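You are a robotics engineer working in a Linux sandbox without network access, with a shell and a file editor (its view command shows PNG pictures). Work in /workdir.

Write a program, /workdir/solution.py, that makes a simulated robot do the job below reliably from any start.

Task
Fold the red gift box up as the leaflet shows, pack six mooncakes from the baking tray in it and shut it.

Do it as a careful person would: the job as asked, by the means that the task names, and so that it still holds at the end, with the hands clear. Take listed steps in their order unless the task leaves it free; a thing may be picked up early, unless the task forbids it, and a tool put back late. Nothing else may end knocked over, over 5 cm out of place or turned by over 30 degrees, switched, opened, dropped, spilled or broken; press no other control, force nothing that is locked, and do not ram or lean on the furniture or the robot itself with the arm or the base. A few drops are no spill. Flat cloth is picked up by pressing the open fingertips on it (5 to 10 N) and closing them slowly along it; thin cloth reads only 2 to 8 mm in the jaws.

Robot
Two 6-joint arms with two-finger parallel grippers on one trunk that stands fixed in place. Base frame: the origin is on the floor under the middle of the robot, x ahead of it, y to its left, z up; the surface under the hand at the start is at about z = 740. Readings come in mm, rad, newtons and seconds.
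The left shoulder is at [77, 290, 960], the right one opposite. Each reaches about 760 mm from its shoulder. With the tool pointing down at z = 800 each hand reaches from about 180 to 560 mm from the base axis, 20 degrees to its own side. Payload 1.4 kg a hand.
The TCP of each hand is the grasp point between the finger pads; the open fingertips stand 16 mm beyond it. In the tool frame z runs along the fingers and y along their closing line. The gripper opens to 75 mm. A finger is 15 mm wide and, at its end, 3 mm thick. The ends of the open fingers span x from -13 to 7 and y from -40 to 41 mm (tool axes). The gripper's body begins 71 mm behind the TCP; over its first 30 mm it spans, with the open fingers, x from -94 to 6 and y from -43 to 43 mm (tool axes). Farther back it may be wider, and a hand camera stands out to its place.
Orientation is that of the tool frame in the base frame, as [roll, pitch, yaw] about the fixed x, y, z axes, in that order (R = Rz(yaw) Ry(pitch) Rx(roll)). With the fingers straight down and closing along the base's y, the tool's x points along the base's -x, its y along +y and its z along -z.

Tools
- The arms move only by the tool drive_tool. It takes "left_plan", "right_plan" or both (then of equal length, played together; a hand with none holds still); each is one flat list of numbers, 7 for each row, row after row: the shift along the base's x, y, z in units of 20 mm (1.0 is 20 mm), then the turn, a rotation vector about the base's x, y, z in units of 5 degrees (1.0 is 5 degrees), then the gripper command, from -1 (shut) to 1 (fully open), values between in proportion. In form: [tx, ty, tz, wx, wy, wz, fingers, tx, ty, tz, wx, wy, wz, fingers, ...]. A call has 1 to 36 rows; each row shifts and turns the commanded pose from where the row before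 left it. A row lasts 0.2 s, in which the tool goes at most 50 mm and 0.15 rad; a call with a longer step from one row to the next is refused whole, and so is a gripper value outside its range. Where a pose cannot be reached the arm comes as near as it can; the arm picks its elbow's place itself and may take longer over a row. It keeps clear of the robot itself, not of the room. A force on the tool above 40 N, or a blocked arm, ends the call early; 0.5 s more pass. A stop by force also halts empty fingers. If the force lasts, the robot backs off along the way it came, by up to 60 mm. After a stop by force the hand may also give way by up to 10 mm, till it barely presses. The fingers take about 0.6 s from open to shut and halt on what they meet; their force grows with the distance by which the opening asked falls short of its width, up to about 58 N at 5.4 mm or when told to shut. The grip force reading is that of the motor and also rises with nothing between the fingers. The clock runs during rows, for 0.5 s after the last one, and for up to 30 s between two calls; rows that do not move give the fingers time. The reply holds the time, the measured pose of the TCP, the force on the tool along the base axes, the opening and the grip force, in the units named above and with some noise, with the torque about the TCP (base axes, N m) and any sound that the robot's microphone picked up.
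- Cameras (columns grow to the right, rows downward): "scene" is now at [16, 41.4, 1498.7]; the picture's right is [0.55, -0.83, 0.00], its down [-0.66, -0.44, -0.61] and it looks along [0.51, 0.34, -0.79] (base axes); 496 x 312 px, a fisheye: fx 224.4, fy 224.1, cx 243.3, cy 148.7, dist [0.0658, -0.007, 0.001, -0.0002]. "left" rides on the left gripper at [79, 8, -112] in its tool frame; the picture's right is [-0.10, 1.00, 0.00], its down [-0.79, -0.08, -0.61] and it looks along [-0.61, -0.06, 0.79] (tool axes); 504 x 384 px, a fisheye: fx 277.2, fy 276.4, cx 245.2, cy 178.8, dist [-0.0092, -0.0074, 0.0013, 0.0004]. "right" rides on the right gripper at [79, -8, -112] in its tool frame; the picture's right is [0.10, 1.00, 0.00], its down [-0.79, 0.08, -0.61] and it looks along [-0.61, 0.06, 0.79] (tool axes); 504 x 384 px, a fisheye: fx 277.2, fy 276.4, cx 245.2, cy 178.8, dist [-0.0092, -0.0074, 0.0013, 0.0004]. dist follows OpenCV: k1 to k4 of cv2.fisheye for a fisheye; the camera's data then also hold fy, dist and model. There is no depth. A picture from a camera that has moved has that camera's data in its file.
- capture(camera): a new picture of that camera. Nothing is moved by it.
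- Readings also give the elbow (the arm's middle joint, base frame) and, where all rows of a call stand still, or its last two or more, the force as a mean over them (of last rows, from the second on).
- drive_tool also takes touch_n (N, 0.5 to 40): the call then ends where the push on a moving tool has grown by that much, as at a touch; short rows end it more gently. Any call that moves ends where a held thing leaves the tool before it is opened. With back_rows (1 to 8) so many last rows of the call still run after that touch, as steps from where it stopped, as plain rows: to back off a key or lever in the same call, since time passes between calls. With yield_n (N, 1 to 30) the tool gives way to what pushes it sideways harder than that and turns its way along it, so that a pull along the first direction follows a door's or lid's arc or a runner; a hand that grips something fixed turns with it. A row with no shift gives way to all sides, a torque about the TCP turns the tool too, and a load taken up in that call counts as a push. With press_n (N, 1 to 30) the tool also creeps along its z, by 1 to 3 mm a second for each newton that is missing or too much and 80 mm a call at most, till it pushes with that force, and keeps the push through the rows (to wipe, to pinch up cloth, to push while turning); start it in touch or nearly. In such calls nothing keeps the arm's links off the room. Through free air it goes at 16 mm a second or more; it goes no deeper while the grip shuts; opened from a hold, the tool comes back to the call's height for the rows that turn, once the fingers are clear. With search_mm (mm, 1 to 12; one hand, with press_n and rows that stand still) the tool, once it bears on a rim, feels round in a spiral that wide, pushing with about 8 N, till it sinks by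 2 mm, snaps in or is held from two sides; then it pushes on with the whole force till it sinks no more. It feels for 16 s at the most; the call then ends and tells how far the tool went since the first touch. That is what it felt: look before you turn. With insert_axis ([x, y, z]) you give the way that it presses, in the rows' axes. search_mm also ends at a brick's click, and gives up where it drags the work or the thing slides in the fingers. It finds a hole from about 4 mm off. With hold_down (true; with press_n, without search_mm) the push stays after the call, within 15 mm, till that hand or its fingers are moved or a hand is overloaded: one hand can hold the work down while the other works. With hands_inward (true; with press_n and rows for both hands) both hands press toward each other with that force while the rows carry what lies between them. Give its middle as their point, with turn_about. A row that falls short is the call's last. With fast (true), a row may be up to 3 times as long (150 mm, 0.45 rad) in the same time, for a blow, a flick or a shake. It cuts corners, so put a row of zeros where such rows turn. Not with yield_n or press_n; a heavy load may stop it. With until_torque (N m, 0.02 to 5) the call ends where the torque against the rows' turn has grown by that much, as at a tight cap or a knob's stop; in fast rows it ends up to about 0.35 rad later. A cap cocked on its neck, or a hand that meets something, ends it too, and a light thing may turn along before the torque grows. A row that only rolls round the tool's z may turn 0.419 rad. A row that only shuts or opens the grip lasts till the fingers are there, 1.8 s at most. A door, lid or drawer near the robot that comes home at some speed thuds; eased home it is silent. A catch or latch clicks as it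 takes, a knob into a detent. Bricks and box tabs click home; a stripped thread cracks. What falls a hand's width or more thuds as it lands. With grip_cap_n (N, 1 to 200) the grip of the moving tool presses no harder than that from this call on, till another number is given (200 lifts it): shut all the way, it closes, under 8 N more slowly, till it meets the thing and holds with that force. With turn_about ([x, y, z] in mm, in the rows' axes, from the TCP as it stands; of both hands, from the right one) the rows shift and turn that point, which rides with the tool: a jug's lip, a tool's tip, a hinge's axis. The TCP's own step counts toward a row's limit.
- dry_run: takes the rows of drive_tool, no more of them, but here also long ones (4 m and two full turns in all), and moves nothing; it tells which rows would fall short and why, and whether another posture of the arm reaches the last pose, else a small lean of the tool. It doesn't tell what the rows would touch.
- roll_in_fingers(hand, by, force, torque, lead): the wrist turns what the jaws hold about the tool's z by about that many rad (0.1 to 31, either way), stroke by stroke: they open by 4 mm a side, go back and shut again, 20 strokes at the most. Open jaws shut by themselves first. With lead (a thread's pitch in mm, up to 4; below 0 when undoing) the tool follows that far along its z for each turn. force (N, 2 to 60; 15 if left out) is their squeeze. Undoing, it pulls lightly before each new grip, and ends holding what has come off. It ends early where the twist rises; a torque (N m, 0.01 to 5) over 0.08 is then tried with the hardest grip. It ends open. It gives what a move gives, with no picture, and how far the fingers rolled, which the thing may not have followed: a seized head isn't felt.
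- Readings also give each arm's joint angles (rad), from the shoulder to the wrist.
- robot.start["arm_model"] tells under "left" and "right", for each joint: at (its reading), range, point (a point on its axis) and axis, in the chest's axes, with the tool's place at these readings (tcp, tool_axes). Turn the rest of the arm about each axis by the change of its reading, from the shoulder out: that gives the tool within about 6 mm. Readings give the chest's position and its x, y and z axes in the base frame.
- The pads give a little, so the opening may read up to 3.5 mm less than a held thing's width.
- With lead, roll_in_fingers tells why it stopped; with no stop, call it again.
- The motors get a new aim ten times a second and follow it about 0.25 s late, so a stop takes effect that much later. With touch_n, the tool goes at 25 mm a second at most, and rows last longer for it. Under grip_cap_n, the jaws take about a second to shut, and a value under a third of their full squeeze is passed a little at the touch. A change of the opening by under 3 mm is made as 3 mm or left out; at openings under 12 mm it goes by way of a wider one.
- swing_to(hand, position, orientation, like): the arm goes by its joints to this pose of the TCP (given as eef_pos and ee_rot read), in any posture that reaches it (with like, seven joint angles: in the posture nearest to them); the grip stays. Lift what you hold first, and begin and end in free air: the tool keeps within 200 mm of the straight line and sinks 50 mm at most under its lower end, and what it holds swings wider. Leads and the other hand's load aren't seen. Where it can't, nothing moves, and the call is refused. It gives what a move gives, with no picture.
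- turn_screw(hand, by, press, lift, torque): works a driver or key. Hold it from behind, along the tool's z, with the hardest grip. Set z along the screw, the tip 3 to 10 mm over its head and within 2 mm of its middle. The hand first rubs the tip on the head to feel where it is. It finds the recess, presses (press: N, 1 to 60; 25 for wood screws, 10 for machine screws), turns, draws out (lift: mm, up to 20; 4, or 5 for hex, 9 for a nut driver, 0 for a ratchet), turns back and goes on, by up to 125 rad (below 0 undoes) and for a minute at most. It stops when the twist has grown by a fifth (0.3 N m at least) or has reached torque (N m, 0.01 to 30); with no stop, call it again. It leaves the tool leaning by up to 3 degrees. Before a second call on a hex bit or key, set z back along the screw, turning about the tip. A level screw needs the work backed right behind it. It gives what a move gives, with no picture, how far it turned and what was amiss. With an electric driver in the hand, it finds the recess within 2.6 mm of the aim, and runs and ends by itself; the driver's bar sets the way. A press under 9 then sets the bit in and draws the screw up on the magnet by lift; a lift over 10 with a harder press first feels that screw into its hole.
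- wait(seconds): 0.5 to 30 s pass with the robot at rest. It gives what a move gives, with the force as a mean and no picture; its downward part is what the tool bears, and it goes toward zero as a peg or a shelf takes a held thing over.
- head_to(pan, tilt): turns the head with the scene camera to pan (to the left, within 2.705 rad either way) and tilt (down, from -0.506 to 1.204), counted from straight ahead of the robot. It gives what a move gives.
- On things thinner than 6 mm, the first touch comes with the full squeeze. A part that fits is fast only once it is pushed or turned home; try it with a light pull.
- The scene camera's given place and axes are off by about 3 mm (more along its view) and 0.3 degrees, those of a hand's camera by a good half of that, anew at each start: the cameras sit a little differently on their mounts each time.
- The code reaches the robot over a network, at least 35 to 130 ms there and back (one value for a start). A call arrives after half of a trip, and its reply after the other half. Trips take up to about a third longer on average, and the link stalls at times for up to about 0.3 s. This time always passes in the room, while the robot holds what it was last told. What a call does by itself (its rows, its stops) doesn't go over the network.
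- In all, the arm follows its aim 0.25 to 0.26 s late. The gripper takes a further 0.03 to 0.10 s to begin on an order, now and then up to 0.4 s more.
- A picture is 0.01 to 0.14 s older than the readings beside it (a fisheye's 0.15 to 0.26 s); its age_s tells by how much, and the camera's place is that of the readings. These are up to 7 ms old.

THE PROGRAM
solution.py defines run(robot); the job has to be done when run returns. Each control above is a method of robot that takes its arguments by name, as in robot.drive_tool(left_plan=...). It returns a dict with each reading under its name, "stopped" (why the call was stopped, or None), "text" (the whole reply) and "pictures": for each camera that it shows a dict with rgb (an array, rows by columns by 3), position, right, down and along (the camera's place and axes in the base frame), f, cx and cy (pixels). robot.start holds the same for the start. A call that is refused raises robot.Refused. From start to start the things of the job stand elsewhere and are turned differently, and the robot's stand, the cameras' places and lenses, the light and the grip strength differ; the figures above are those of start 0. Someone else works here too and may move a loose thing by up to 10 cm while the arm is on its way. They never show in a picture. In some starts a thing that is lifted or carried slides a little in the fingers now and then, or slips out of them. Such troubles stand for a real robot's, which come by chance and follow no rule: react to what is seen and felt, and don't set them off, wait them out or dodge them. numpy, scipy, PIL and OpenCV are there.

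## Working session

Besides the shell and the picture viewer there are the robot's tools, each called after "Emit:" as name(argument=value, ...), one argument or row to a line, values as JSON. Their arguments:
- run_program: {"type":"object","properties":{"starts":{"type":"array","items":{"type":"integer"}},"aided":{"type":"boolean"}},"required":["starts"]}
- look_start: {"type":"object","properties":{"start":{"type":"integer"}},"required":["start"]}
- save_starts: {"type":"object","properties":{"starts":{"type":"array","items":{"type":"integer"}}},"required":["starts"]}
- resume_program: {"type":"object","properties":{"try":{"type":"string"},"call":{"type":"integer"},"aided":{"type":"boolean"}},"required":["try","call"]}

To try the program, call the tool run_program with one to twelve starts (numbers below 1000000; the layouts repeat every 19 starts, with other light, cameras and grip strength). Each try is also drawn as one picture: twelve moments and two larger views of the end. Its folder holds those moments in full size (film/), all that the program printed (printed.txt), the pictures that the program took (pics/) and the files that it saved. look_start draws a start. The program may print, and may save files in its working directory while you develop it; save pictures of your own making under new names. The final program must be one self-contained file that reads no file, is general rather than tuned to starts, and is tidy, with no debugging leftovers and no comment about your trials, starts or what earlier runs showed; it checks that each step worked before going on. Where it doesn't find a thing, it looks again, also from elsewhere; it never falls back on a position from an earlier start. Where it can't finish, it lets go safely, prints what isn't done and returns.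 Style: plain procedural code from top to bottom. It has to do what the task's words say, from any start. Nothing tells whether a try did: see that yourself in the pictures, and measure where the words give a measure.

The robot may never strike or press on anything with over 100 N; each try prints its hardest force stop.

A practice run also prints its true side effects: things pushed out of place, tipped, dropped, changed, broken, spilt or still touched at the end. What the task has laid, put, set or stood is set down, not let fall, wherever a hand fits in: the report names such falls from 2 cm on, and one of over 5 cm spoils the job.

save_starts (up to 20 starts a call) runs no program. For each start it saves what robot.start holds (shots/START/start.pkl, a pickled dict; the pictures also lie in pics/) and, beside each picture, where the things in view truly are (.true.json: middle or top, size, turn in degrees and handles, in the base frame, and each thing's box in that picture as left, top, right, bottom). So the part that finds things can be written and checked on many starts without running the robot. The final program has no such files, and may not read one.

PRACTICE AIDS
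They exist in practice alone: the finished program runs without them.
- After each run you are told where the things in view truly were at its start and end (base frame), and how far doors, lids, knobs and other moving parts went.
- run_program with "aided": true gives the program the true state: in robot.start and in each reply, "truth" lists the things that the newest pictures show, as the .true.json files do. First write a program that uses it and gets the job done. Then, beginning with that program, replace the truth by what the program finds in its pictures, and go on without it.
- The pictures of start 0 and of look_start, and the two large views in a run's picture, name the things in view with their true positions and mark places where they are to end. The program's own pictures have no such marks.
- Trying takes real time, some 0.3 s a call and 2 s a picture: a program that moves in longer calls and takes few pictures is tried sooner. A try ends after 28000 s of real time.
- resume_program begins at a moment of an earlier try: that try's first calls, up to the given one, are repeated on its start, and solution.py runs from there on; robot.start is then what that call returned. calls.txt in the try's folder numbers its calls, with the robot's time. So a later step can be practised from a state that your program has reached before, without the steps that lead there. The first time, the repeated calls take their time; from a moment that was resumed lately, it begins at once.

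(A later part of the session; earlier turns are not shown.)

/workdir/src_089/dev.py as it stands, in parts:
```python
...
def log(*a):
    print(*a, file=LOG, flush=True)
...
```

```bash
cd /workdir; ls runs | tail -12; cat s.sh f.sh v.sh; ./f.sh 094_start27 28 50 200 | head -40
```

```text
092_start27
093_start27
094_start21
094_start22
094_start26
094_start27
094_start28
094_start33
094_start34
094_start35
094_start36
094_start37
#!/bin/bash
# s.sh dir [from-call] [to-call]: one line for each attempt
python3 - "$@" <<'PY'
import sys,re
d=sys.argv[1]; a=int(sys.argv[2]) if len(sys.argv)>2 else 0; b=int(sys.argv[3]) if len(sys.argv)>3 else 1e9
n=0; cur=None; out=[]; seen={}; start={}
def flush():
    if cur and a<=cur[1]<=b:
        ch=' '.join(f'{k}={v}' for k,v in seen.items() if abs(v-start.get(k,0))>=4)
        print(f'#{cur[1]}',cur[0],*cur[2],'|',ch,cur[3])
for l in open(f'/workdir/runs/{d}/log.txt'):
    m=re.match(r'#(\d+)',l)
    if m: n=int(m.group(1))
    if l.startswith('====='):
        flush(); start=dict(seen); cur=[''.join(w[0] for w in l.split()[1:] if w!='the'),n,[],'']
    elif cur:
        if l.startswith('TROUBLE'): cur[2].append(f'!{"".join(w[0] for w in l.split()[2:])}@{n}')
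        elif l.startswith('MOVE'): cur[2].append('mv')
        elif l.startswith('UNSEEN'): cur[2].append('un')
        elif l.startswith('HEARD'): cur[2].append(l.split(None,2)[2].strip()[:14])
        elif ' look ' in l:
            for k,v in re.findall(r'(\w+)=(-?\d+)(?= |$)',l.split('|')[1]): seen[k]=int(v)
            m=re.search(r'OFF (.*?) \|',l); cur[3]=' '.join('~'+x for x in m.group(1).split() if abs(eval(x.split('=')[1].replace('/','-(')+')'))>8) if m else ''
    if re.match(r'FINISHED|FAILED|\w*Error|Failed',l): flush(); cur=None; print(l.strip()[:100])
PY
#!/bin/bash
# f.sh dir from to [width] [keep-regex]
/workdir/v.sh $1 $2 $3 400 | grep -v '^ alt' | sed -E 's/box=\[[^]]*\]//; s/ t=[0-9]+//; s/ gap 0 [0-9]+//; s/ tip / /; s/ +/ /g' | python3 -c "
import sys,re
k='${5:-.}'
for l in sys.stdin:
    a,b,c=l.rstrip().partition('|')
    if l.startswith('wait'): a,b,c='wait','|',l[4:]
    print((a+b+' '.join(w for w in c.split() if re.match(k,w)))[:${4:-150}])"
#!/bin/bash
# v.sh dir [from-call] [to-call] [width]: full log between calls;  v.sh dir s : summary
f=/workdir/runs/$1/log.txt
if [ "$2" = s ]; then grep -E '^(DONE|TROUBLE|MOVE|FAILED|FINISHED|[A-Za-z]*Error|Failed|Interrupted)|look scene.*OFF' $f | sed -E 's/ +/ /g; s/\|.*(DONE|$)//; s/n=[0-9]+ //; s/chi=[0-9]+ //; s/([0-9])\.[0-9]{3,}/\1/g' | cut -c1-${3:-110}
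else awk -v a=$2 -v b=$3 '{ if (match($0,/^#[0-9]+/)) n=substr($0,2,RLENGTH-1)+0; if (n>=a && n<=b) print }' $f | sed -E 's/\.[0-9]([] ])/\1/g; s/\. / /g; s/\.\]/]/g; s/ +/ /g; s/\[ /[/g; s/ \]/]/g' | sed "s/\['stops so far.*//" | cut -c1-${4:-170}; fi
#28 l [-0 108 103] e [0 -0 0] [] F [0 0 -2] |ls=12
#30 r [-290 -468 146] e [-0 0 -0] [] F [2 -0 -0] gap 75 0 |ls=12
#31 l [50 166 257] e [-1 0 -2] [] F [-2 0 -2] gap 74 0 |ls=12
#32 look scene n=210 ok=1.00 chi=6 mis=4184 box [337 202 29] err [-5 -0 -0] |ls=12
#29 look right n=164 ok=0.98 chi=5 mis=367 box [336 201 29] err [-6 -1 -0] |
DONE starting the left side call 32 t 85 |ls=12
===== folding the left side up
PLAN 0 sweep l (0, 151) z[-0 0 -1]x[-0 -0 0] hold ((-42, -66),) z[0 0 -1]x[-0 0 0]
#33 r [-44 -62 104] e [2 -0 3] [] F [-3 -1 0] |
#34 look right n=148 ok=0.98 chi=1 mis=321 box [337 201 29] err [-5 -1 -0] |
#36 r [-49 -58 3] e [-3 3 -1] [] F [3 0 22] |
#37 l [-1 169 81] e [-1 0 0] [] F [1 0 0] |
#38 look left n=98 ok=0.97 chi=0 mis=32 box [337 201 29] err [-5 -1 -0] |
#40 l [-2 169 0] e [-2 0 -0] [-18, -18, 12] F [0 0 0] |ls=12 lfe=0 lbe=0
#41 l [-3 155 0] e [-3 1 -1] [-18, -18, 12] F [-0 3 4] |ls=12 lfe=0 lbe=0
#42 l [-4 152 7] e [-4 4 -1] [-18, -18, 25] F [-2 3 1] |ls=21 lfe=0 lbe=0
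#43 l [-1 151 7] e [-3 4 -1] [-18, -18, 25] F [-0 8 -0] |ls=20 lfe=0 lbe=0
#44 l [-0 146 17] e [-3 4 0] [-18, -18, 38] F [-0 8 -0] |ls=33 lfe=0 lbe=0
#45 l [5 139 24] e [1 5 0] [-18, -18, 52] F [1 8 1] |ls=42 lfe=0 lbe=0
#46 l [6 121 35] e [5 -3 7] [-18, -18, 65] F [0 4 0] |ls=68 lfe=0 lbe=0
#47 l [-2 163 6] e [-2 0 -0] [-18, -18, 29] F [0 0 1] |ls=32 lfe=0 lbe=0
#48 l [-1 144 10] e [-1 -5 1] [-18, -18, 29] F [1 0 -0] |ls=32 lfe=0 lbe=0
#49 l [-1 136 21] e [1 -3 5] [-18, -18, 45] F [1 7 1] |ls=48 lfe=0 lbe=0
#50 l [-2 127 28] e [-0 -2 3] [-18, -18, 61] F [-1 4 -1] |ls=61 lfe=0 lbe=0
```

```bash
cd /workdir; grep -n "DRY\|PLAN\|=====\|TROUBLE\|MOVE" runs/094_start28/log.txt | cut -c1-220 | sed -n 1,60p; grep -n "def lift_path" -A32 src_089/p6_strokes.py; grep -n "def plan_side_lift" -A14 src_089/p7_steps.py
```

```text
17:===== making room for the left side
19:===== starting the left side
20:PLAN    0 lift r  z[ 0.5  0.2 -0.9]x[-0.9  0.1 -0.5] hold ((0, 126),) z[-0.2 -0.  -1. ]x[-1.   0.   0.2]
37:===== folding the left side up
38:PLAN    0 sweep l (0, 151) z[-0.4  0.2 -0.9]x[-0.9 -0.4  0.3] hold ((-42, -66),) z[ 0.2  0.  -1. ]x[-0.7  0.7 -0.2]
81:===== folding the left side up
82:PLAN    0 sweep l (0, 151) z[-0. -0. -1.]x[-1. -0. -0.] hold ((-42, -66),) z[ 0.2  0.  -1. ]x[-0.7  0.7 -0.2]
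114:===== starting the right side
115:PLAN    0 tilt r (-35, 118) z[ 0.4  0.1 -0.9]x[-0.9  0.  -0.4] hold ((35, -126),) z[-0.3 -0.3 -0.9]x[-0.7  0.7 -0. ]
124:TROUBLE a stroke was cut short
132:===== starting the right side
133:PLAN    0 tilt r (-35, 118) z[ 0.4  0.1 -0.9]x[-0.9  0.  -0.4] hold ((35, -126),) z[-0.3 -0.3 -0.9]x[-0.7  0.7 -0. ]
139:DRY right hand would fall short: row 4, 5, 6, 7, 8, 9 (row 4: the arm would meet the other arm; short by 9.0 mm and 0.035 rad; another posture of the arm reaches the last pose)
140:TROUBLE the arm cannot follow
145:===== starting the right side
146:PLAN    0 tilt r (-35, 118) z[ 0.4  0.1 -0.9]x[-0.9  0.  -0.4] hold ((35, -126),) z[-0.3 -0.3 -0.9]x[-0.7  0.7 -0. ]
152:DRY right hand would fall short: row 4, 5, 6, 7, 8, 9 (row 4: the arm would meet the other arm; short by 11.0 mm and 0.035 rad; another posture of the arm reaches the last pose)
153:TROUBLE the arm cannot follow
158:===== starting the right side
159:PLAN    0 tilt r (-35, 118) z[ 0.4  0.1 -0.9]x[-0.9  0.  -0.4] hold ((35, -126),) z[-0.3 -0.3 -0.9]x[-0.7  0.7 -0. ]
165:DRY right hand would fall short: row 4, 5, 6, 7, 8, 9 (row 4: the arm would meet the other arm; short by 9.0 mm and 0.035 rad; another posture of the arm reaches the last pose)
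166:TROUBLE the arm cannot follow
171:===== starting the right side
172:PLAN    0 tilt r (-35, 118) z[ 0.4  0.1 -0.9]x[-0.9  0.  -0.4] hold ((35, -126),) z[-0.3 -0.3 -0.9]x[-0.7  0.7 -0. ]
178:DRY right hand would fall short: row 4, 5, 6, 7, 8, 9 (row 4: the arm would meet the other arm; short by 11.0 mm and 0.035 rad; another posture of the arm reaches the last pose)
179:TROUBLE the arm cannot follow
184:===== starting the right side
185:PLAN    0 tilt r (-35, 118) z[ 0.4  0.1 -0.9]x[-0.9  0.  -0.4] hold ((35, -126),) z[-0.3 -0.3 -0.9]x[-0.7  0.7 -0. ]
191:DRY right hand would fall short: row 4, 5, 6, 7, 8, 9 (row 4: the arm would meet the other arm; short by 5.0 mm and 0.017 rad; another posture of the arm reaches the last pose)
192:TROUBLE the arm cannot follow
197:===== starting the right side
200:PLAN    0 tilt r (-10, 118) z[ 0.6  0.1 -0.8]x[-0.8  0.1 -0.6] hold ((35, -126),) z[-0.2 -0.2 -1. ]x[-1.   0.   0.2]
206:DRY right hand would fall short: row 5, 6, 7, 8 (row 5: the arm would meet the other arm; short by 29.0 mm and 0.105 rad; another posture of the arm reaches the last pose)
207:TROUBLE the arm cannot follow
212:===== starting the right side
216:MOVE [385.8 105.1  65.9] [390 150  10] 38.21584962446667 9.064202914250536
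217:PLAN    0 shift l (-40, 122) z[-0.3 -0.1 -1. ]x[-0.9  0.3  0.3]
226:PLAN    0 tilt l (15, 118) z[ 0.2  0.1 -1. ]x[-1.   0.  -0.2] hold ((0, -126),) z[ 0.   0.2 -1. ]x[-1.  0.  0.]
243:===== folding the right side up
244:PLAN    0 sweep r (0, -151) z[ 0.   0.2 -1. ]x[-0.5  0.9  0.2] hold ((0, 66),) z[ 0.  0. -1.]x[-1.  0.  0.]
251:TROUBLE a stroke was cut short
257:===== folding the right side up
258:PLAN    0 sweep r (0, -151) z[ 0.   0.2 -1. ]x[-0.5  0.9  0.2] hold ((0, 66),) z[ 0.  0. -1.]x[-1.  0.  0.]
265:TROUBLE a stroke was cut short
272:===== folding the right side up
273:PLAN    0 sweep r (0, -151) z[-0.2  0.3 -0.9]x[-0.1  0.9  0.3] hold ((0, 66),) z[ 0.  0. -1.]x[-1.  0.  0.]
280:TROUBLE a stroke was cut short
287:===== folding the right side up
288:PLAN    0 sweep r (0, -151) z[-0.2  0.3 -0.9]x[-0.1  0.9  0.3] hold ((0, 66),) z[ 0.  0. -1.]x[-1.  0.  0.]
295:TROUBLE a stroke was cut short
302:===== folding the right side up
303:PLAN    0 sweep r (0, -151) z[-0.2  0.3 -0.9]x[-0.5  0.8  0.3] hold ((0, 66),) z[ 0.  0. -1.]x[-1.  0.  0.]
310:TROUBLE a stroke was cut short
316:===== folding the right side up
317:PLAN    0 sweep r (0, -151) z[-0.2  0.3 -0.9]x[-0.5  0.8  0.3] hold ((0, 66),) z[ 0.  0. -1.]x[-1.  0.  0.]
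324:TROUBLE a stroke was cut short
331:===== folding the right side up
332:PLAN    0 sweep r (0, -151) z[ 0.7  0.2 -0.6]x[ 0.4 -0.9  0.2] hold ((0, 66),) z[ 0.  0. -1.]x[-1.  0.  0.]
339:TROUBLE a stroke was cut short
345:===== folding the right side up
102:def lift_path(crease, panel, rim, inward, rot, grip, top):
103-    """Start a crease: the pad of one finger slides along the table against a panel's cut edge and takes it up by
104-    friction.  If the panel does not hang on the crease, the whole blank tilts up about it."""
105-    gap, down, hinge = 34, -6 * Z, PANELS[crease]
106-    sense = 1 if panel in with_children(crease) else -1
107-    pad = lowest_corner(rot, -np.sign(rot[:, 1] @ inward) * gap / 2)
108-    rim = carry(panel_at(panel, {}), np.r_[rim, 0]) * (1, 1, 0)
109-    pull = 1.8 * moment(crease) / np.linalg.norm(lever(crease, {}, rim))
110-
111-    def at(place, push=(0, 0, 0), along=0, **more):
112-        return on_box(turn(hinge.axis, sense * along) @ rot, pad, place, gap, push, **more)
113-
114-    def raised(angle, share):
115-        bend = about(hinge.pivot, hinge.axis, sense * angle)
116-        changes = tipped(crease, angle) if sense < 0 else {crease: angle}
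117-        push = grip * bend[:3, :3] @ inward + share * pull * bend[:3, 2]
118-        return at(carry(bend, rim), push, 0.85 * max(angle - 8, 0), speed=40 + 1.5 * angle, angles=changes)
119-    outside, rest = rim - 6 * inward, 0.5 * (top - 20)
120-    path = [at(outside + 70 * Z), at(outside + 9 * Z, speed=100), at(outside - Z, speed=25),
121-            at(outside, down, speed=40, then=partial(rests_on, level=0)),
122-            at(rim, down + 3 * inward, speed=25), at(rim, down + (grip + 1) * inward, speed=40)]
123-    path += [raised(angle, min(angle / 10, 1)) for angle in (0, 3, 8, 16, 24, 32, top)]
124-    path[-1].then = partial(keep_still, seconds=1)
125-    path += [raised(angle, 0) for angle in np.linspace(top, rest, 4)[1:]]
126-    loose = backed_off(path[-1], -14 * box_pose()[:3, :3] @ inward, 40)
127-    return path + [loose, backed_off(loose, 60 * Z)]
128-
129-
130-def lifts(crease, rims, grip, top):
131-    """Ways to start a crease, at any of these places: cost, panel, place on its rim, and the direction onto it."""
132-    return [(cost + (pitch / 14) ** 2,
133-             partial(lift_path, crease, panel, rim, inward, turn(np.cross(inward, Z), 11) @ turn(inward, pitch) @ pointing(-Z, flip * inward), grip, top))
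134-            for cost, panel, rim, inward in rims for pitch in range(-40, 41, 10) for flip in (1, -1)]
199:def plan_side_lift(name):
200-    s, far = SIDES[name], other(name) + " side"
201-    if far in standing_walls():
202-        return plan_tilt(name + " side", (50, 42))
203-    rims = [(abs(u) / 20, far, (u, -s * 151.2), s * Y) for u in (0, -45, 45)]
204-    return plan(lifts(name + " side", rims, 7 if bends()[far] < 6 else 4, 40), list(PANELS),
205-                holds(18, (0, 126 * s), (0, -2 * s), [(u, 126 * s) for u in (0, -35, 35)]))
206-
207-
208-def plan_side_sweep(name):
209-    """A side that lies low is first raised with little overlap.  Its ears end up bent a little outward."""
210-    s, crease = SIDES[name], name + " side"
211-    pushes = [((np.clip(1.05 * bends()[crease] - 2, 5, 14), 14), 65, 29, 4, 0)] * int(bends()[crease] < 25) + [((15, 15), 158, 88, 8, 14)]
212-    ears = {ear: -18 for ear in with_children(crease)[1:] if abs(bends()[ear]) < 20}
213-    choices = [(cost + abs(u) / 20, stroke) for u in (0, -45, 45)
```

```bash
cd /workdir; ./s.sh 094_start28 0 200 | cut -c1-110 | head -8; ./v.sh 094_start28 88 112 150 | grep -v "^DONE" | head -34; echo; ./v.sh 094_start28 168 204 130 | grep -E "^#[0-9]+ (t=[0-9]+ r|look right)" | head -24
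```

```text
#16 mrfls |  
#16 sls | ls=12 
#29 flsu | ls=58 ~lfe=-14/-0
#72 flsu | ls=86 lbe=-10 lfe=-11 
#103 srs !swcs@116 |  
#122 srs !acf@128 |  
#133 srs !acf@139 |  
#144 srs !acf@150 |  
#88 t=218 l tip [0 95 33] e [-1 1 0] [-18, -18, 109] F [-1 5 1] gap 0 44 | box=[384 109 741 65 0] ls=103 lfe=0 lbe=0 
#89 t=218 l tip [-0 90 31] e [-1 4 -0] [-18, -18, 121] F [-0 6 1] gap 0 44 | box=[384 109 741 65 0] ls=113 lfe=0 lbe=0 
#90 t=219 l tip [0 84 28] e [-1 5 -1] [-18, -18, 133] F [-0 6 2] gap 0 44 | box=[384 109 741 65 0] ls=125 lfe=0 lbe=0 
#91 t=220 l tip [-0 80 24] e [-2 8 -1] [-18, -18, 146] F [-0 7 5] gap 0 44 | box=[384 109 741 65 0] ls=135 lfe=-2 lbe=-1 
#92 t=221 l tip [0 80 24] e [-1 10 -1] [-18, -18, 146] F [-1 7 4] gap 0 44 | box=[384 109 741 65 0] ls=135 lfe=-2 lbe=-2 
#93 t=222 l tip [0 78 26] e [-1 11 -1] [-18, -18, 146] F [-0 6 1] gap 0 44 | box=[384 109 741 65 0] ls=136 lfe=-2 lbe=-2 
#94 t=222 l tip [-0 77 24] e [-2 14 2] [-18, -18, 158] F [0 7 9] gap 0 44 | box=[384 109 741 65 0] ls=139 lfe=-8 lbe=-8 
#95 t=223 l tip [0 76 23] e [-0 15 2] [-18, -18, 158] F [-0 8 11] gap 0 44 | box=[384 109 741 65 0] ls=142 lfe=-16 lbe=-16 
#96 t=224 l tip [-0 76 22] e [-1 15 2] [-18, -18, 158] F [0 5 11] gap 0 44 | box=[384 109 741 65 0] ls=143 lfe=-18 lbe=-18 
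#97 t=225 l tip [-0 75 22] e [-0 15 1] [-18, -18, 158] F [0 7 11] gap 0 43 | box=[384 109 741 65 0] ls=144 lfe=-20 lbe=-20 
#98 t=226 l tip [-0 75 22] e [-0 15 1] [-18, -18, 158] F [1 6 11] gap 0 44 | box=[384 109 741 65 0] ls=144 lfe=-21 lbe=-21 
#99 t=226 l tip [-1 75 22] e [-0 15 1] [-18, -18, 158] F [0 6 11] gap 0 44 | box=[384 109 741 65 0] ls=144 lfe=-22 lbe=-22 
wait box=[385 109 741 65 0] ls=145 lfe=-25 lbe=-25
#101 t=243 l tip [0 123 107] e [0 -0 0] [-18, -18, 88] F [-1 -2 -1] gap 0 44 | box=[385 109 741 65 0] ls=86 lfe=-11 lbe=-10 
#102 t=246 r tip [-36 -70 96] e [-1 1 -4] [] F [-3 3 -3] gap 0 44 | box=[385 109 742 65 0] ls=86 lfe=-11 lbe=-10 
#104 t=250 l tip [232 219 243] e [0 0 0] [] F [0 -0 -1] gap 75 0 | box=[385 109 742 65 0] ls=86 
#105 t=253 r tip [-421 -105 244] e [1 -0 -0] [] F [1 -2 0] gap 75 0 | box=[385 109 742 65 0] lbe=-10 ls=86 
 alt 6312 0.86 -> 6326 0.86 {'left front ear': -14, 'left back ear': -3, 'left side': 59}
#106 look scene n=316 ok=0.86 chi=4 mis=6246 box [383 109 65] err [-1 0 0] OFF ls=92/86 | lbe=-10 ls=86
#103 look left n=80 ok=0.99 chi=1 mis=234 box [383 109 65] err [-1 0 0] OFF lfe=-5/-11 | lfe=-11
===== starting the right side
PLAN 0 tilt r (-35, 118) z[0 0 -0]x[-0 0 -0] hold ((35, -126),) z[-0 -0 -0]x[-0 0 -0]
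#107 t=264 l tip [34 -125 101] e [-0 1 1] [] F [-1 3 0] gap 0 42 | box=[385 109 742 65 0] 
#108 look left n=101 ok=0.99 chi=3 mis=27 box [383 109 65] err [-1 0 0] | 
#110 t=268 l tip [32 -125 3] e [-2 0 0] [] F [-0 -0 21] gap 0 43 | box=[385 109 741 65 0] 
#111 t=272 r tip [-72 102 97] e [-1 1 -2] [] F [-1 -0 -0] gap 44 0 | box=[385 109 741 65 0] lfe=-11 
#112 look right n=129 ok=0.98 chi=5 mis=-1196 box [384 110 65] err [-0 1 0] | lfe=-11

#171 t=424 r tip [-70 101 115] e [0 -0 15] [] F [0 -0 2] gap 44 0 | box=[383 109 742 65 0] lfe=-11 
#172 look right n=128 ok=0.97 chi=3 mis=-1023 box [385 106 65] err [2 -2 0] OFF front=-8/0 rs=-7/-0 | lfe=-11
#174 t=429 r tip [-417 -97 263] e [5 -1 17] [] F [1 0 -1] gap 75 0 | box=[383 109 742 65 0] 
#182 t=454 r tip [-58 98 106] e [4 -3 15] [] F [1 -1 0] gap 43 0 | box=[383 109 742 64 0] lfe=-10 
#183 look right n=150 ok=0.97 chi=7 mis=-577 box [385 108 65] err [2 -1 1] OFF front=-8/0 rs=-6/-0 | lfe=-10
#185 t=459 r tip [-419 -96 260] e [4 -0 14] [] F [0 -0 -0] gap 74 0 | box=[383 109 742 64 0] 
#198 t=496 r tip [0 -124 120] e [0 1 20] [] F [-4 -2 0] gap 0 43 | box=[393 143 742 10 0] 
#199 look right n=146 ok=0.99 chi=8 mis=383 box [392 142 10] err [-0 -0 0] | 
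#201 t=500 r tip [-0 -130 8] e [-0 -4 5] [] F [2 -1 18] gap 0 44 | box=[393 143 742 10 0] 
```

```bash
cd /workdir; ./s.sh 094_start27 | cut -c1-120; ./v.sh 094_start27 64 80 170;  ./s.sh 094_start36 270 | cut -c1-110 | head -30
```

```text
#16 mrfls |  
#16 sls | ls=12 
#29 flsu | ls=92 lbe=-32 lfe=-32 
#63 srs |  
#80 srs |  
#97 srs |  
#114 srs |  
#131 srs |  
#148 srs |  
FAILED
#64 t=155 l tip [51 210 241] e [0 0 -2] [] F [-1 -1 -1] gap 74 0 | box=[349 201 742 27 0] ls=92 
#65 t=158 r tip [-287 -436 243] e [0 -0 -0] [] F [2 -2 0] gap 74 0 | box=[349 201 742 27 0] lbe=-32 ls=92 lfe=-32 
 alt 4433 0.97 -> 9687 0.82 {'left front ear': 0, 'left back ear': 0, 'left side': 11}
#66 look scene n=229 ok=0.97 chi=6 mis=4349 box [342 199 26] err [-6 -1 -0] OFF lfe=-20/-32 lbe=-13/-32 | lbe=-32 ls=92 lfe=-32
 alt -530 0.91 -> -1073 0.98 {'left back ear': -30}
#67 t=168 r tip [1 -121 104] e [1 -1 3] [] F [0 0 0] gap 0 30 | box=[349 201 742 27 0] 
#68 look right n=154 ok=0.95 chi=1 mis=230 box [342 198 26] err [-6 -2 -0] | 
#70 t=172 r tip [-2 -117 4] e [-2 2 -0] [] F [-0 -2 19] gap 0 30 | box=[348 201 741 27 0] 
#71 t=174 l tip [16 102 106] e [0 0 0] [] F [2 -0 1] gap 44 0 | box=[348 201 741 27 0] 
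#72 look left n=144 ok=0.99 chi=1 mis=3944 box [341 199 26] err [-6 -1 -0] | 
#74 t=177 l tip [32 101 16] e [-2 0 -1] [0, 90] F [1 -2 1] gap 44 0 | box=[348 201 741 27 0] rs=0 ls=92 
#75 t=179 l tip [32 102 16] e [-2 1 -2] [0, 90] F [-0 -0 3] gap 2 60 | box=[348 201 741 27 0] rs=0 ls=90 
#76 t=182 l tip [23 68 112] e [-11 35 -41] [44, 90] F [-10 24 -24] gap 2 59 | box=[352 190 797 27 19] rs=-4 ls=110 rbe=-2 rfe=4 front=-12 
wait box=[352 189 797 27 19] rs=-4 ls=110 rbe=-2 rfe=5 front=-12
#78 t=190 l tip [17 103 90] e [-2 1 -0] [13] F [-0 0 -2] gap 44 0 | box=[346 199 742 27 0] rs=0 
#79 t=194 r tip [0 -121 96] e [-0 0 -4] [] F [4 -0 -0] gap 0 30 | box=[346 199 742 27 0] rs=0 
#80 look left n=154 ok=1.00 chi=9 mis=3471 box [339 196 27] err [-6 -2 0] | 
===== starting the right side
PLAN 0 tilt l (35, 118) z[0 0 -1]x[-1 0 -0] hold ((0, -126),) z[0 0 -1]x[0 1 0]
#281 frfei | rfe=80 
#308 sfw | rs=88 front=27 
#320 rfwoe mv click, click !swcs@362 un un | ls=90 lfe=90 rfe=90 front=90 top=82 inner=97 
#375 sbw | back=19 
#384 slw | lw=52 
#395 flw mv | lw=103 
#433 srw | rw=42 
#445 frw !swcs@454 un | back=8 
#462 frw !swcs@469 un |  
#477 frw | rw=64 
#510 frw |  
#550 frw |  
#592 frw | rw=68 
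#628 frw | rw=103 
#662 rbw | back=35 
#679 ff mv | back=31 flap=52 
#699 mrfc |  
#699 pm1 !bhm@717 |  
#732 pm1 |  
#768 pm2 |  
#803 pm3 |  
#839 pm4 |  
#875 pm5 |  
#913 pm5 mv mv mv mv mv mv mv mv !pothf@984 | rbe=85 
#987 pm5 mv mv mv mv mv mv mv mv !pothf@1060 |  
#1063 pm5 mv mv mv mv mv mv mv !chm@1129 |  
#1132 pm5 !chm@1134 |  
#1137 pm5 !chm@1139 |  
#1142 pm5 !chm@1144 |  
#1147 pm5 mv mv mv |  
```

```bash
cd /workdir; for d in 090 091 092 093; do ls -d runs/${d}_* ; done; for d in runs/09[0-3]_start27; do echo $d; grep -A14 "===== starting the right" $d/log.txt | grep -E "PLAN|t=" | head -8 | sed -E 's/ +/ /g' | cut -c1-190; done; ls runs/094_start27/film; for s in 21 26 33 34; do grep -A14 "===== starting the right side" runs/094_start$s/log.txt | grep -E "PLAN|t=|wait" | sed -n '1p;3p;7p;8p' | sed -E 's/ +/ /g' | cut -c1-190; done
```

```text
runs/090_start23
runs/091_start27
runs/092_start27
runs/093_start27
runs/091_start27
runs/092_start27
runs/093_start27
PLAN 0 shift l (0, 122) z[-0. -0. -1.]x[-1. 0.1 -0. ]
#105 t=262 l tip [ -1.3 102.6 110.5] e [-1.3 0.5 -1.5] [] F [ 0.2 -0.7 0.7] gap 44.0 0.0 | box=[347 203 742 27 0] 
#108 t=264 l tip [ -2.6 102.1 21. ] e [-2.6 0.5 -1. ] [] F [-0.7 -0.5 0.7] gap 44.0 0.1 | box=[347 203 742 27 0] 
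#109 t=269 l tip [ -4.1 101.2 19.1] e [-4.1 -0.4 -2.9] [] F [ 1.7 -0.5 1.3] gap 2.2 32.7 | box=[348 202 742 27 0] 
#110 t=272 l tip [ 72. 131.4 101.5] e [-1. 0.7 -0.6] [] F [ 0.6 -0.3 -1.7] gap 44.2 0.0 | box=[370 245 742 11 0] 
#112 t=274 l tip [-57.8 172.4 241.9] e [-1.5 -0.4 -1.1] [] F [-0.1 -0.4 -2. ] gap 74.5 0.1 | box=[370 245 742 11 0] 
PLAN 0 tilt l (15, 118) z[ 0.4 0.2 -0.9]x[-0.9 0.1 -0.4]
#114 t=277 l tip [-18.3 103.4 101.7] e [-1. 1.9 -0.3] [] F [0.6 0.6 1. ] gap 43.5 0.0 | box=[370 245 742 11 0] 
00_0s.png
01_22s.png
02_55s.png
03_82s.png
04_118s.png
05_155s.png
06_177s.png
07_210s.png
08_250s.png
09_308s.png
10_349s.png
11_391s.png
PLAN 0 tilt l (15, 118) z[ 0.4 0.1 -0.9]x[-0.9 0. -0.4] hold ((0, -126),) z[ 0.2 0.2 -1. ]x[-0.7 0.7 0. ]
#73 t=172 r tip [ -0.1 -123.2 4.8] e [-0.1 2.8 1.8] [] F [-2.1 -3.2 21.1] gap 0.0 45.6 | box=[441 179 742 16 0] 
#79 t=183 l tip [ 14. 40.2 151.4] e [-1. 7.1 -3. ] [44, 90] F [-3.2 5.4 -1.2] gap 2.0 59.8 | box=[448 154 810 16 42] ls=80 rs=42 back=13 
wait box=[448 154 810 16 42] ls=80 rs=42 back=13
PLAN 0 tilt l (15, 118) z[-0. 0.1 -1. ]x[-1. 0. -0.] hold ((-35, -126),) z[ 0.2 0. -1. ]x[0. 1. 0.]
#89 t=237 r tip [ -37.2 -124.9 5. ] e [-2.2 1.1 2. ] [] F [-2.7 -2.6 18.6] gap 0.0 45.9 | box=[348 196 742 55 0] 
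#95 t=246 l tip [ 12.7 51.7 136.6] e [-2.3 3.4 -2.9] [38, 90] F [-2.4 5.1 -2.5] gap 1.9 60.3 | box=[364 185 803 55 37] ls=80 rs=37 back=11 
wait box=[364 184 803 55 37] ls=80 rs=37 back=11
PLAN 0 tilt l (-35, 118) z[ 0.2 0.1 -1. ]x[-1. 0. -0.2] hold ((0, -126),) z[ 0. 0.2 -1. ]x[-0.7 0.7 0.2]
#88 t=234 r tip [ -6.4 -120.8 5. ] e [-2.2 1.1 1. ] [] F [-1.1 -3.6 20.8] gap 0.0 41.2 | box=[374 146 741 -6 0] 
#94 t=244 l tip [-36.7 39.8 153.4] e [-1.7 6.8 -1. ] [44, 90] F [ 0.1 3.5 -1.9] gap 2.0 55.6 | box=[371 120 810 -6 42] rs=42 ls=80 
wait box=[371 120 810 -6 42] rs=42 ls=80
PLAN 0 shift l (0, 122) z[-0.3 -0.1 -1. ]x[-0.9 0.2 0.3]
#88 t=228 l tip [ -1. 104.4 22.3] e [-1. 0.6 0.4] [] F [-0.2 0.2 2.7] gap 44.4 0.0 | box=[335 130 742 52 0] lfe=-5 
PLAN 0 tilt l (-10, 118) z[ 0.2 0.1 -1. ]x[-1. 0. -0.2] hold ((0, -126),) z[ 0. 0.2 -1. ]x[-0.7 0.7 0.2]
#94 t=244 r tip [ -5.5 -122.2 104.3] e [-1.3 -0.3 3.2] [] F [-4.4 -1.7 -0. ] gap 0.0 39.2 | box=[404 168 742 11 0] 
```

```bash
cd /workdir; python3 -c "
from PIL import Image
import glob
a=Image.open('runs/094_start27/film/06_177s.png'); b=Image.open('runs/094_start27/film/07_210s.png'); print(a.size)
c=Image.open(sorted(glob.glob('runs/094_start27/v068_*'))[0]); print(c.size)
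W=Image.new('RGB',(1400,1000)); W.paste(a.resize((700,int(700*a.size[1]/a.size[0]))),(0,0)); W.paste(b.resize((700,int(700*a.size[1]/a.size[0]))),(700,0)); W.paste(c.resize((660,500)),(0,500))
d=Image.open(sorted(glob.glob('runs/094_start27/v066_*'))[0]); W.paste(d.resize((740,466)),(660,500))
W.save('tmp/x.png')"; ./v.sh 094_start27 80 150 400 | grep -E "^PLAN|\[44, 90\]|\[38, 90\]" | cut -c1-200
```

```text
(640, 400)
(1008, 768)
PLAN 0 tilt l (35, 118) z[0 0 -1]x[-1 0 -0] hold ((0, -126),) z[0 0 -1]x[0 1 0]
#93 t=220 l tip [22 72 109] e [-12 39 -44] [44, 90] F [-9 23 -25] gap 2 60 | box=[349 186 800 27 20] rs=-2 ls=110 rfe=8 front=-10 
PLAN 0 tilt l (35, 118) z[0 0 -1]x[-1 0 -0] hold ((0, -126),) z[0 0 -1]x[0 1 0]
#110 t=259 l tip [22 72 109] e [-12 39 -44] [44, 90] F [-8 24 -24] gap 2 59 | box=[347 184 800 28 20] rs=-2 ls=111 rfe=8 front=-11 
PLAN 0 tilt l (35, 118) z[-0 0 -1]x[-1 0 -0] hold ((0, -126),) z[0 0 -1]x[0 1 0]
#127 t=297 l tip [25 78 98] e [-9 30 -41] [38, 90] F [-10 18 -21] gap 2 59 | box=[344 186 792 28 18] rs=0 ls=106 lbe=-30 rbe=-2 rfe=3 front=-13 
PLAN 0 tilt l (15, 118) z[-0 0 -1]x[-1 0 -0] hold ((0, -126),) z[0 0 -1]x[0 1 0]
#144 t=335 l tip [4 79 95] e [-10 31 -44] [38, 90] F [-12 20 -26] gap 2 59 | box=[343 183 792 28 18] ls=106 rs=-3 front=-20 
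PLAN 0 tilt l (35, 118) z[0 0 -1]x[-1 0 -0] hold ((0, -126),) z[0 0 -1]x[0 1 0]
```

View /workdir/tmp/x.png

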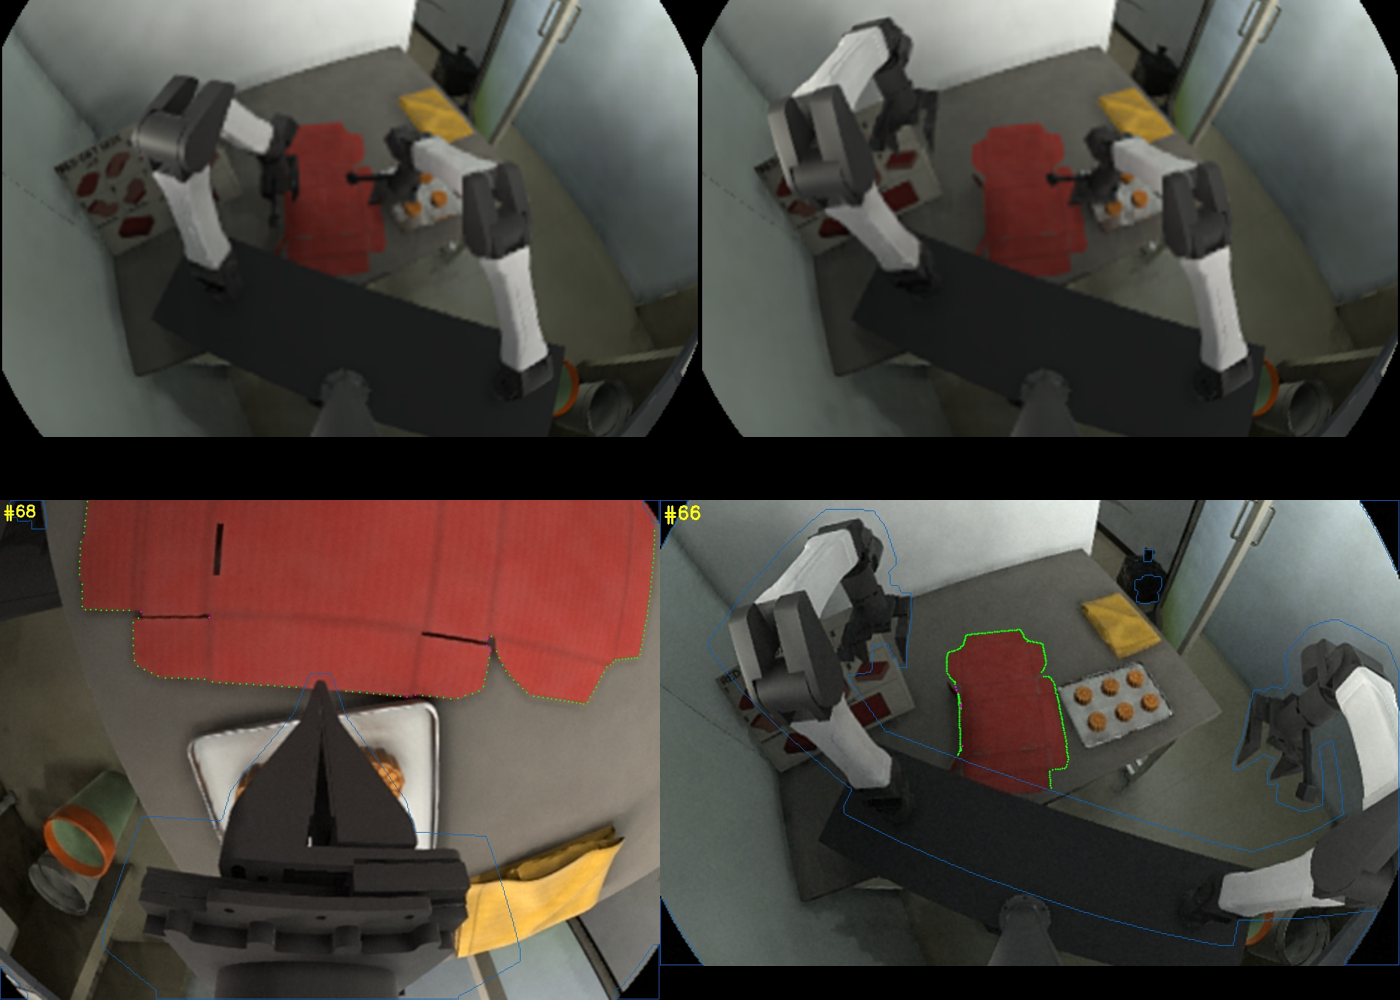

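```bash
cd /workdir; grep -E "^#[0-9]+ t=[0-9]+ r" runs/094_start28/log.txt | sed -n '12,34p' | sed -E 's/ +/ /g; s/\| box=\[[^]]*\]//' | cut -c1-230; grep -n "def rim_points" -B1 -A8 src/p*.py; sed -n 114,118p runs/094_start28/calls.txt | cut -c1-300
```

```text
#71 t=171 r tip [-39.4 -67.5 95.3] e [-1.5 1.6 -6. ] [] F [-0.2 -0.7 -2.5] gap 0.0 44.7  ls=58 lbe=0 lfe=0 
#74 t=177 r tip [-422.7 -104.2 241.4] e [ 2.3 0.1 -1.9] [] F [ 1.2 -2.5 1.1] gap 75.0 0.0  ls=58 
#76 t=204 r tip [-36.8 -71.4 102.4] e [ 1. -1.2 1.3] [] F [ 1.5 -1.1 1. ] gap 0.0 44.8  
#79 t=208 r tip [-37.5 -70.2 6.7] e [0.4 0. 2.7] [] F [-0.3 -1.1 22.3] gap 0.0 44.8  
#102 t=246 r tip [-36.9 -70.2 96.3] e [-1.1 1.1 -4.8] [] F [-3.9 3. -3. ] gap 0.0 44.6  ls=86 lfe=-11 lbe=-10 
#105 t=253 r tip [-421.9 -105.4 244.2] e [ 1.1 -0.2 -0.1] [] F [ 1. -2. 0.7] gap 75.0 0.0  lbe=-10 ls=86 
#111 t=272 r tip [-72.9 102.6 97.3] e [-1.3 1.1 -2.9] [] F [-1.3 -0.5 -0.4] gap 44.4 0.1  lfe=-11 
#114 t=274 r tip [-36. 101.6 17.5] e [-1. 0.1 -0.5] [0, 90] F [-6.2 0.3 1.2] gap 44.4 0.0  ls=86 rs=0 lfe=-11 
#115 t=277 r tip [-33.4 101.5 18.6] e [ 1.6 -0. 0.6] [0, 90] F [-2.9 -1.2 1.2] gap 2.1 58.0  ls=90 rs=0 lfe=-11 
#116 t=278 r tip [-33.2 90. 72. ] e [ 1.8 41.7 -67.5] [38, 90] F [-0.6 1.7 -2.4] gap 2.1 58.2  ls=88 rs=15 lfe=-11 back=4 ['right hand out of reach, approached as far as the arm can: row 5 (row 5: the arm would meet the other arm;
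#117 t=280 r tip [-35.5 90. 71.7] e 0 F [ 0.6 1. -2.9] gap 14.0 0.1  lfe=-11 
#118 t=280 r tip [-35.4 89.9 71.9] e [ 20.2 11.1 -64. ] [] F [ 1.4 0.8 -1.5] gap 14.0 0.1  lfe=-11 ['right hand out of reach, approached as far as the arm can: row 1 (row 1: the arm would meet the other arm; short by 9.0 ']
#119 t=284 r tip [-424.4 -105.6 260.1] e [ 1.5 -1.5 15.3] [] F [ 0.8 -1.5 0.6] gap 75.0 0.0  
#127 t=308 r tip [-71.5 96.9 114.1] e [ 0.1 -4.6 13.9] [] F [-1.1 -0.9 1.2] gap 43.9 0.1  lfe=-11 
#130 t=312 r tip [-419.9 -103.8 260.2] e [ 5.6 -2.5 15.5] [] F [ 0.4 0.6 -0.5] gap 74.5 0.1  
#138 t=338 r tip [-71.7 99.6 114.4] e [-0.1 -1.9 14.2] [] F [-0.6 -0.4 1.2] gap 44.4 0.1  lfe=-11 
#141 t=342 r tip [-423.1 -100.4 262.1] e [ 2.3 -3. 17.3] [] F [ 0.2 -1. -0.6] gap 75.0 0.0  
#149 t=366 r tip [-71.4 96.9 113. ] e [ 0.2 -4.6 12.8] [] F [-2.5 0.2 1. ] gap 43.9 0.1  lfe=-11 
#152 t=370 r tip [-421.4 -97.8 259.2] e [ 2.9 -1.7 14.3] [] F [ 0.7 0.3 -0. ] gap 75.0 0.1  
#160 t=396 r tip [-72.5 98.6 112.1] e [-0.9 -2.9 11.9] [] F [-1.5 0.8 1. ] gap 43.5 0.0  lfe=-11 
#163 t=400 r tip [-420.8 -99.1 260.8] e [ 2.7 -3.7 15.7] [] F [ 0. 1.1 -2. ] gap 74.8 0.1  
#171 t=424 r tip [-70.8 101.1 115.8] e [ 0.8 -0.4 15.6] [] F [ 0.8 -0.1 2.3] gap 44.2 0.0  lfe=-11 
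#174 t=429 r tip [-417.5 -97.5 263.1] e [ 5. -1.4 17.7] [] F [ 1.2 0.1 -1.6] gap 75.0 0.1  
src/p4_vision.py-331-
src/p4_vision.py:332:def rim_points(panels):
src/p4_vision.py-333-    return on_panels(panels[EDGE_PANEL], np.c_[EDGE_PLACE, np.zeros(len(EDGE_PLACE))])
src/p4_vision.py-334-
src/p4_vision.py-335-
src/p4_vision.py-336-def other_angles(view, fit):
src/p4_vision.py-337-    """For panels whose edges are not where they are believed, the two best changes of a single crease."""
src/p4_vision.py-338-    astray = [name for name in CREASES if 3 * np.count_nonzero(~sightings(fit, [name])) > max(len(sightings(fit, [name])), 8)]
src/p4_vision.py-339-    now, options = bends(), []
src/p4_vision.py-340-    for name in {*astray, *(PANELS[name].parent for name in astray)} & S.worked - {"floor", "top"}:
114 274.5 s drive_tool
115 276.7 s drive_tool
116 278.3 s drive_tool
117 279.7 s drive_tool
118 280.4 s drive_tool
```

```bash
cd /workdir; ./v.sh 094_start36 699 735 150 | grep -E "look|TROUBLE|in box|=====" | head -14;  ./v.sh 094_start36 839 925 150 | grep -E "look scene|TROUBLE|in box|=====|MOVE|place" | head -24; ./v.sh 094_start36 445 510 150 | grep -E "PLAN|TROUBLE|wait|look scene"; ./v.sh 094_start36 445 455 150 | tail -8
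```

```text
#701 look scene n=374 ok=0.99 chi=7 mis=1485 box [341 121 47] err [-5 -1 0] OFF rw=107/103 | flap=52 back=31
#699 look left n=291 ok=0.88 chi=7 mis=-2186 box [341 122 47] err [-5 -0 0] | 
===== making room for the cakes
===== packing mooncake 1
#703 look right n=152 ok=0.87 chi=3 mis=-320 box [341 122 47] err [-5 -0 0] OFF top=90/82 | rs=89
#714 look right n=101 ok=0.09 chi=0 mis=4509 box [341 122 47] err [43 -54 8] OFF top=90/82 inner=89/97 | rfe=90 rs=89
#715 look scene n=195 ok=0.97 chi=0 mis=1701 box [291 177 39] err [-6 0 -0] OFF top=90/82 inner=89/97 | rfe=90 rs=89
TROUBLE the box has moved
#720 look scene n=348 ok=0.96 chi=1 mis=1360 box [371 30 88] err [-4 -0 0] OFF top=90/82 inner=89/97 | 
#728 look left n=160 ok=0.88 chi=11 mis=-1670 box [371 29 88] err [-4 -1 0] OFF top=90/82 inner=89/97 | 
#731 look right n=192 ok=0.86 chi=3 mis=240 box [371 29 88] err [-4 -1 0] OFF top=90/82 inner=89/97 | 
===== packing mooncake 1
#735 look right n=212 ok=0.65 chi=2 mis=-641 box [371 30 88] err [-4 -1 0] OFF top=90/82 inner=89/97 | 
===== packing mooncake 4
#853 look scene n=119 ok=0.97 chi=0 mis=7675 box [371 29 88] err [-4 -1 0] OFF top=90/82 inner=89/97 | 
 in box [32 3]
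 in box [-27 -59]
#863 look scene n=348 ok=0.97 chi=1 mis=1470 box [371 29 88] err [-4 -2 0] OFF top=90/82 inner=89/97 | 
===== packing mooncake 5
#879 look scene n=346 ok=0.96 chi=0 mis=1797 box [371 29 88] err [-4 -2 0] OFF top=90/82 inner=89/97 | 
#891 look scene n=255 ok=0.99 chi=3 mis=1754 box [371 29 88] err [-4 -1 0] OFF top=90/82 inner=89/97 | 
 in box [44 -62]
 in box [30 3]
 in box [37 62]
 in box [-26 -55]
#901 look scene n=347 ok=0.95 chi=2 mis=1527 box [371 29 88] err [-4 -1 0] OFF top=90/82 | 
===== packing mooncake 5
 place [445 210 18] 106 17.0
MOVE [371 29 88] [445 210 18] inf 0.6944444444444445
#923 look scene n=390 ok=0.99 chi=2 mis=1578 box [435 205 19] err [-4 -0 0] OFF top=90/82 inner=89/97 | 
 place [385 150 38] 2 100
 place [405 190 28] 9 inf
 place [425 170 48] 11 inf
 place [345 150 28] 11 100
 place [365 190 48] 11 14.0
MOVE [435 204 19] [365 190 48] inf 3.8847815700274024
#447 look scene n=350 ok=0.99 chi=7 mis=1557 box [315 194 7] err [-6 -0 -0] OFF front=95/90 top=90/82 inner=89/97 | 
PLAN 0 sweep r (200, -138) z[0 -0 -0]x[0 -0 0] hold ((185, 10),) z[0 -0 -1]x[-1 -0 -0]
TROUBLE a stroke was cut short
#459 look scene n=337 ok=0.99 chi=3 mis=1670 box [314 193 7] err [-6 -1 0] OFF front=94/90 top=90/82 back=12/8 | back=8
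PLAN 0 sweep r (200, -138) z[0 -0 -0]x[0 -0 0] hold ((185, 60),) z[0 0 -1]x[-1 0 0]
TROUBLE a stroke was cut short
#474 look scene n=337 ok=1.00 chi=1 mis=1547 box [313 194 7] err [-7 -0 0] OFF top=90/82 | 
PLAN 0 sweep r (200, -138) z[0 -0 -0]x[0 -0 0] hold ((185, 60),) z[0 0 -1]x[-1 0 0]
wait box=[321 197 755 7 7] rw=97 back=5
PLAN 0 sweep r (200, -138) z[0 0 -0]x[-0 0 0] hold ((185, 10),) z[0 -0 -1]x[-1 -0 -0]
PLAN 0 sweep r (200, -138) z[0 -0 -0]x[0 -0 0] hold ((185, 10),) z[0 -0 -1]x[-1 -0 -0]
#448 t=1003 l tip [184 13 100] e [-0 3 -0] [] F [-3 1 0] gap 0 40 | box=[322 195 741 8 0] rw=42 
#449 look left n=86 ok=0.87 chi=7 mis=-559 box [315 194 7] err [-6 -0 -0] | rw=42
#451 t=1008 l tip [187 10 9] e [2 0 6] [0] F [3 3 23] gap 0 41 | box=[324 197 769 7 16] back=16 rw=42 
#452 t=1015 r tip [207 -195 110] e [-1 -3 -3] [] F [-0 0 -0] gap 0 42 | box=[324 197 769 7 16] back=16 rw=42 
#454 t=1017 r tip [202 -196 25] e [-7 -5 -8] [0, 42] F [-2 -2 1] gap 0 43 | box=[324 197 768 7 16] rw=42 back=16 
TROUBLE a stroke was cut short
#455 t=1019 r tip [167 -184 69] e [-4 -6 -12] [] F [5 5 -1] gap 0 43 | box=[322 196 756 7 7] back=6 rw=42 
```

```bash
cd /workdir; cat > tmp/rest.py <<'E'
import re,sys,numpy as np
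for d in sys.argv[1:]:
    out={'l':[], 'r':[]}; stops=[]
    for l in open(f'/workdir/runs/{d}/log.txt'):
        m=re.match(r'#(\d+) t=\d+ (\w) tip \[(.*?)\] e \[(.*?)\] \[\] F \[.*?\] gap (\S+) \S+ (.*?)\|',l)
        if m:
            tip=np.array(m[3].split(),float); e=np.array(m[4].split(),float)
            if tip[2]>225 and float(m[5])>70 and np.linalg.norm(tip[:2])>150: out[m[2]].append((int(m[1]),np.linalg.norm(e),e[2]))
        m=re.match(r'#(\d+) t=\d+ (\w) tip.* gap \S+ \S+ (\w.*?)\|',l)
        if m: stops.append(m[1]+m[2]+m[3][:5])
        if 'out of reach' in l: stops.append(l.split()[0]+'OOR')
    print(d,' '.join(stops[:14]))
    for h in 'lr':
        a=np.array(out[h]); print('  ',h,' '.join(f'{k}:{np.median(a[(a[:,0]>=k)&(a[:,0]<k+100),1]):.0f}' for k in range(0,1000,100) if ((a[:,0]>=k)&(a[:,0]<k+100)).any()))
E
python3 tmp/rest.py 094_start{21,26,33,34,35,36,37} | cut -c1-200; ./v.sh 094_start36 704 719 400 | sed -E 's/top=90.82 inner=89.97//' | cut -c1-150
```

```text
094_start21 422rstopp
   l 0:2 100:1 200:2 300:3 400:2 500:3 600:3
   r 0:1 100:3 200:4 300:4 400:3 500:4 600:5
094_start26 321rstopp 364lstopp
   l 0:2 100:2 200:2 300:3 400:2 500:2 600:1
   r 0:2 100:3 200:1 300:3 400:2 500:3
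094_start33 305rstopp 309rstopp 584lstopp
   l 0:2 100:2 200:3 300:3 400:3 500:3 600:2
   r 0:2 100:2 200:1 300:4 400:4 500:4
094_start34 348rstopp 350rstopp
   l 0:2 100:2 200:1 300:2 400:3 500:4 600:3
   r 0:2 100:2 200:1 300:4 400:6 500:5 600:5
094_start35 100lstopp
   l 0:2 100:4 200:4 300:4 400:7 500:6 600:6 700:4 800:6
   r 0:2 100:11 200:12 300:12 400:11 500:9 600:12 700:11
094_start36 355rstopp 362rstopp
   l 0:2 100:2 200:1 300:2 400:3 500:3 600:4 700:5 800:5 900:4
   r 0:2 100:3 200:3 300:10 400:9 500:10 600:11 700:11 800:10 900:10
094_start37 288rstopp 296rstopp
   l 0:2 100:3 200:2 300:3 400:3 500:3
   r 0:2 100:2 200:2 300:5 400:5 500:5
#705 t=1569 r tip [26 -282 40] e [-6 3 -4] [] F [-0 -0 1] gap 66 0 | box=[347 123 741 47 0] rs=89 
#706 t=1570 r tip [29 -282 37] e [-4 3 -7] [] F [-5 1 0] gap 66 0 | box=[347 123 741 47 0] rs=89 
#707 t=1571 r tip [33 -284 41] e [-0 0 -4] [] F [-2 -0 0] gap 66 0 | box=[347 123 741 47 0] rs=89 
#708 t=1572 r tip [19 -278 27] e [-14 6 -17] [] F [3 -0 -0] gap 66 0 | box=[347 123 741 47 0] rs=89 
#709 t=1573 r tip [34 -283 41] e [1 2 -3] [] F [-0 0 -0] gap 66 0 | box=[347 123 741 47 0] rs=89 
#710 t=1574 r tip [27 -281 8] e [-5 4 -5] [] F [0 0 2] gap 66 0 | box=[347 123 741 47 0] rs=89 
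#711 t=1576 r tip [27 -281 6] e [-6 4 -6] [] F [-4 2 1] gap 54 0 | box=[347 123 741 47 0] rs=89 
#712 t=1578 r tip [28 -281 6] e [-5 3 -6] [] F [-2 0 2] gap 48 1 | box=[347 123 741 47 0] rs=89 
#713 t=1582 r tip [-32 60 66] e [-5 0 -9] [] F [-0 -0 -0] gap 44 5 | box=[298 177 741 39 0] rs=89 
#714 look right n=101 ok=0.09 chi=0 mis=4509 box [341 122 47] err [43 -54 8] OFF  | rfe=90 rs=89
 alt 19451 0.32 -> 1708 0.97 {'x': 294, 'y': 174, 'yaw': 40}
#715 look scene n=195 ok=0.97 chi=0 mis=1701 box [291 177 39] err [-6 0 -0] OFF  | rfe=90 rs=89
#716 t=1596 r tip [79 -346 23] e [1 5 10] [] F [0 -0 5] gap 44 5 | box=[376 31 741 88 0] 
#717 t=1598 r tip [73 -345 7] e [-4 5 -6] [] F [-1 0 2] gap 61 0 | box=[376 31 741 88 0] 
TROUBLE the box has moved
#718 t=1599 r tip [40 -342 58] e [-10 1 -13] [] F [3 -0 -0] gap 61 0 | box=[376 31 741 88 0] 
#719 t=1603 r tip [-313 -389 234] e [-7 2 -8] [] F [1 -0 0] gap 75 0 | box=[376 31 741 88 0] 
 alt 50457 0.12 -> 1382 0.96 {'x': 378, 'y': 30, 'yaw': 90}
```

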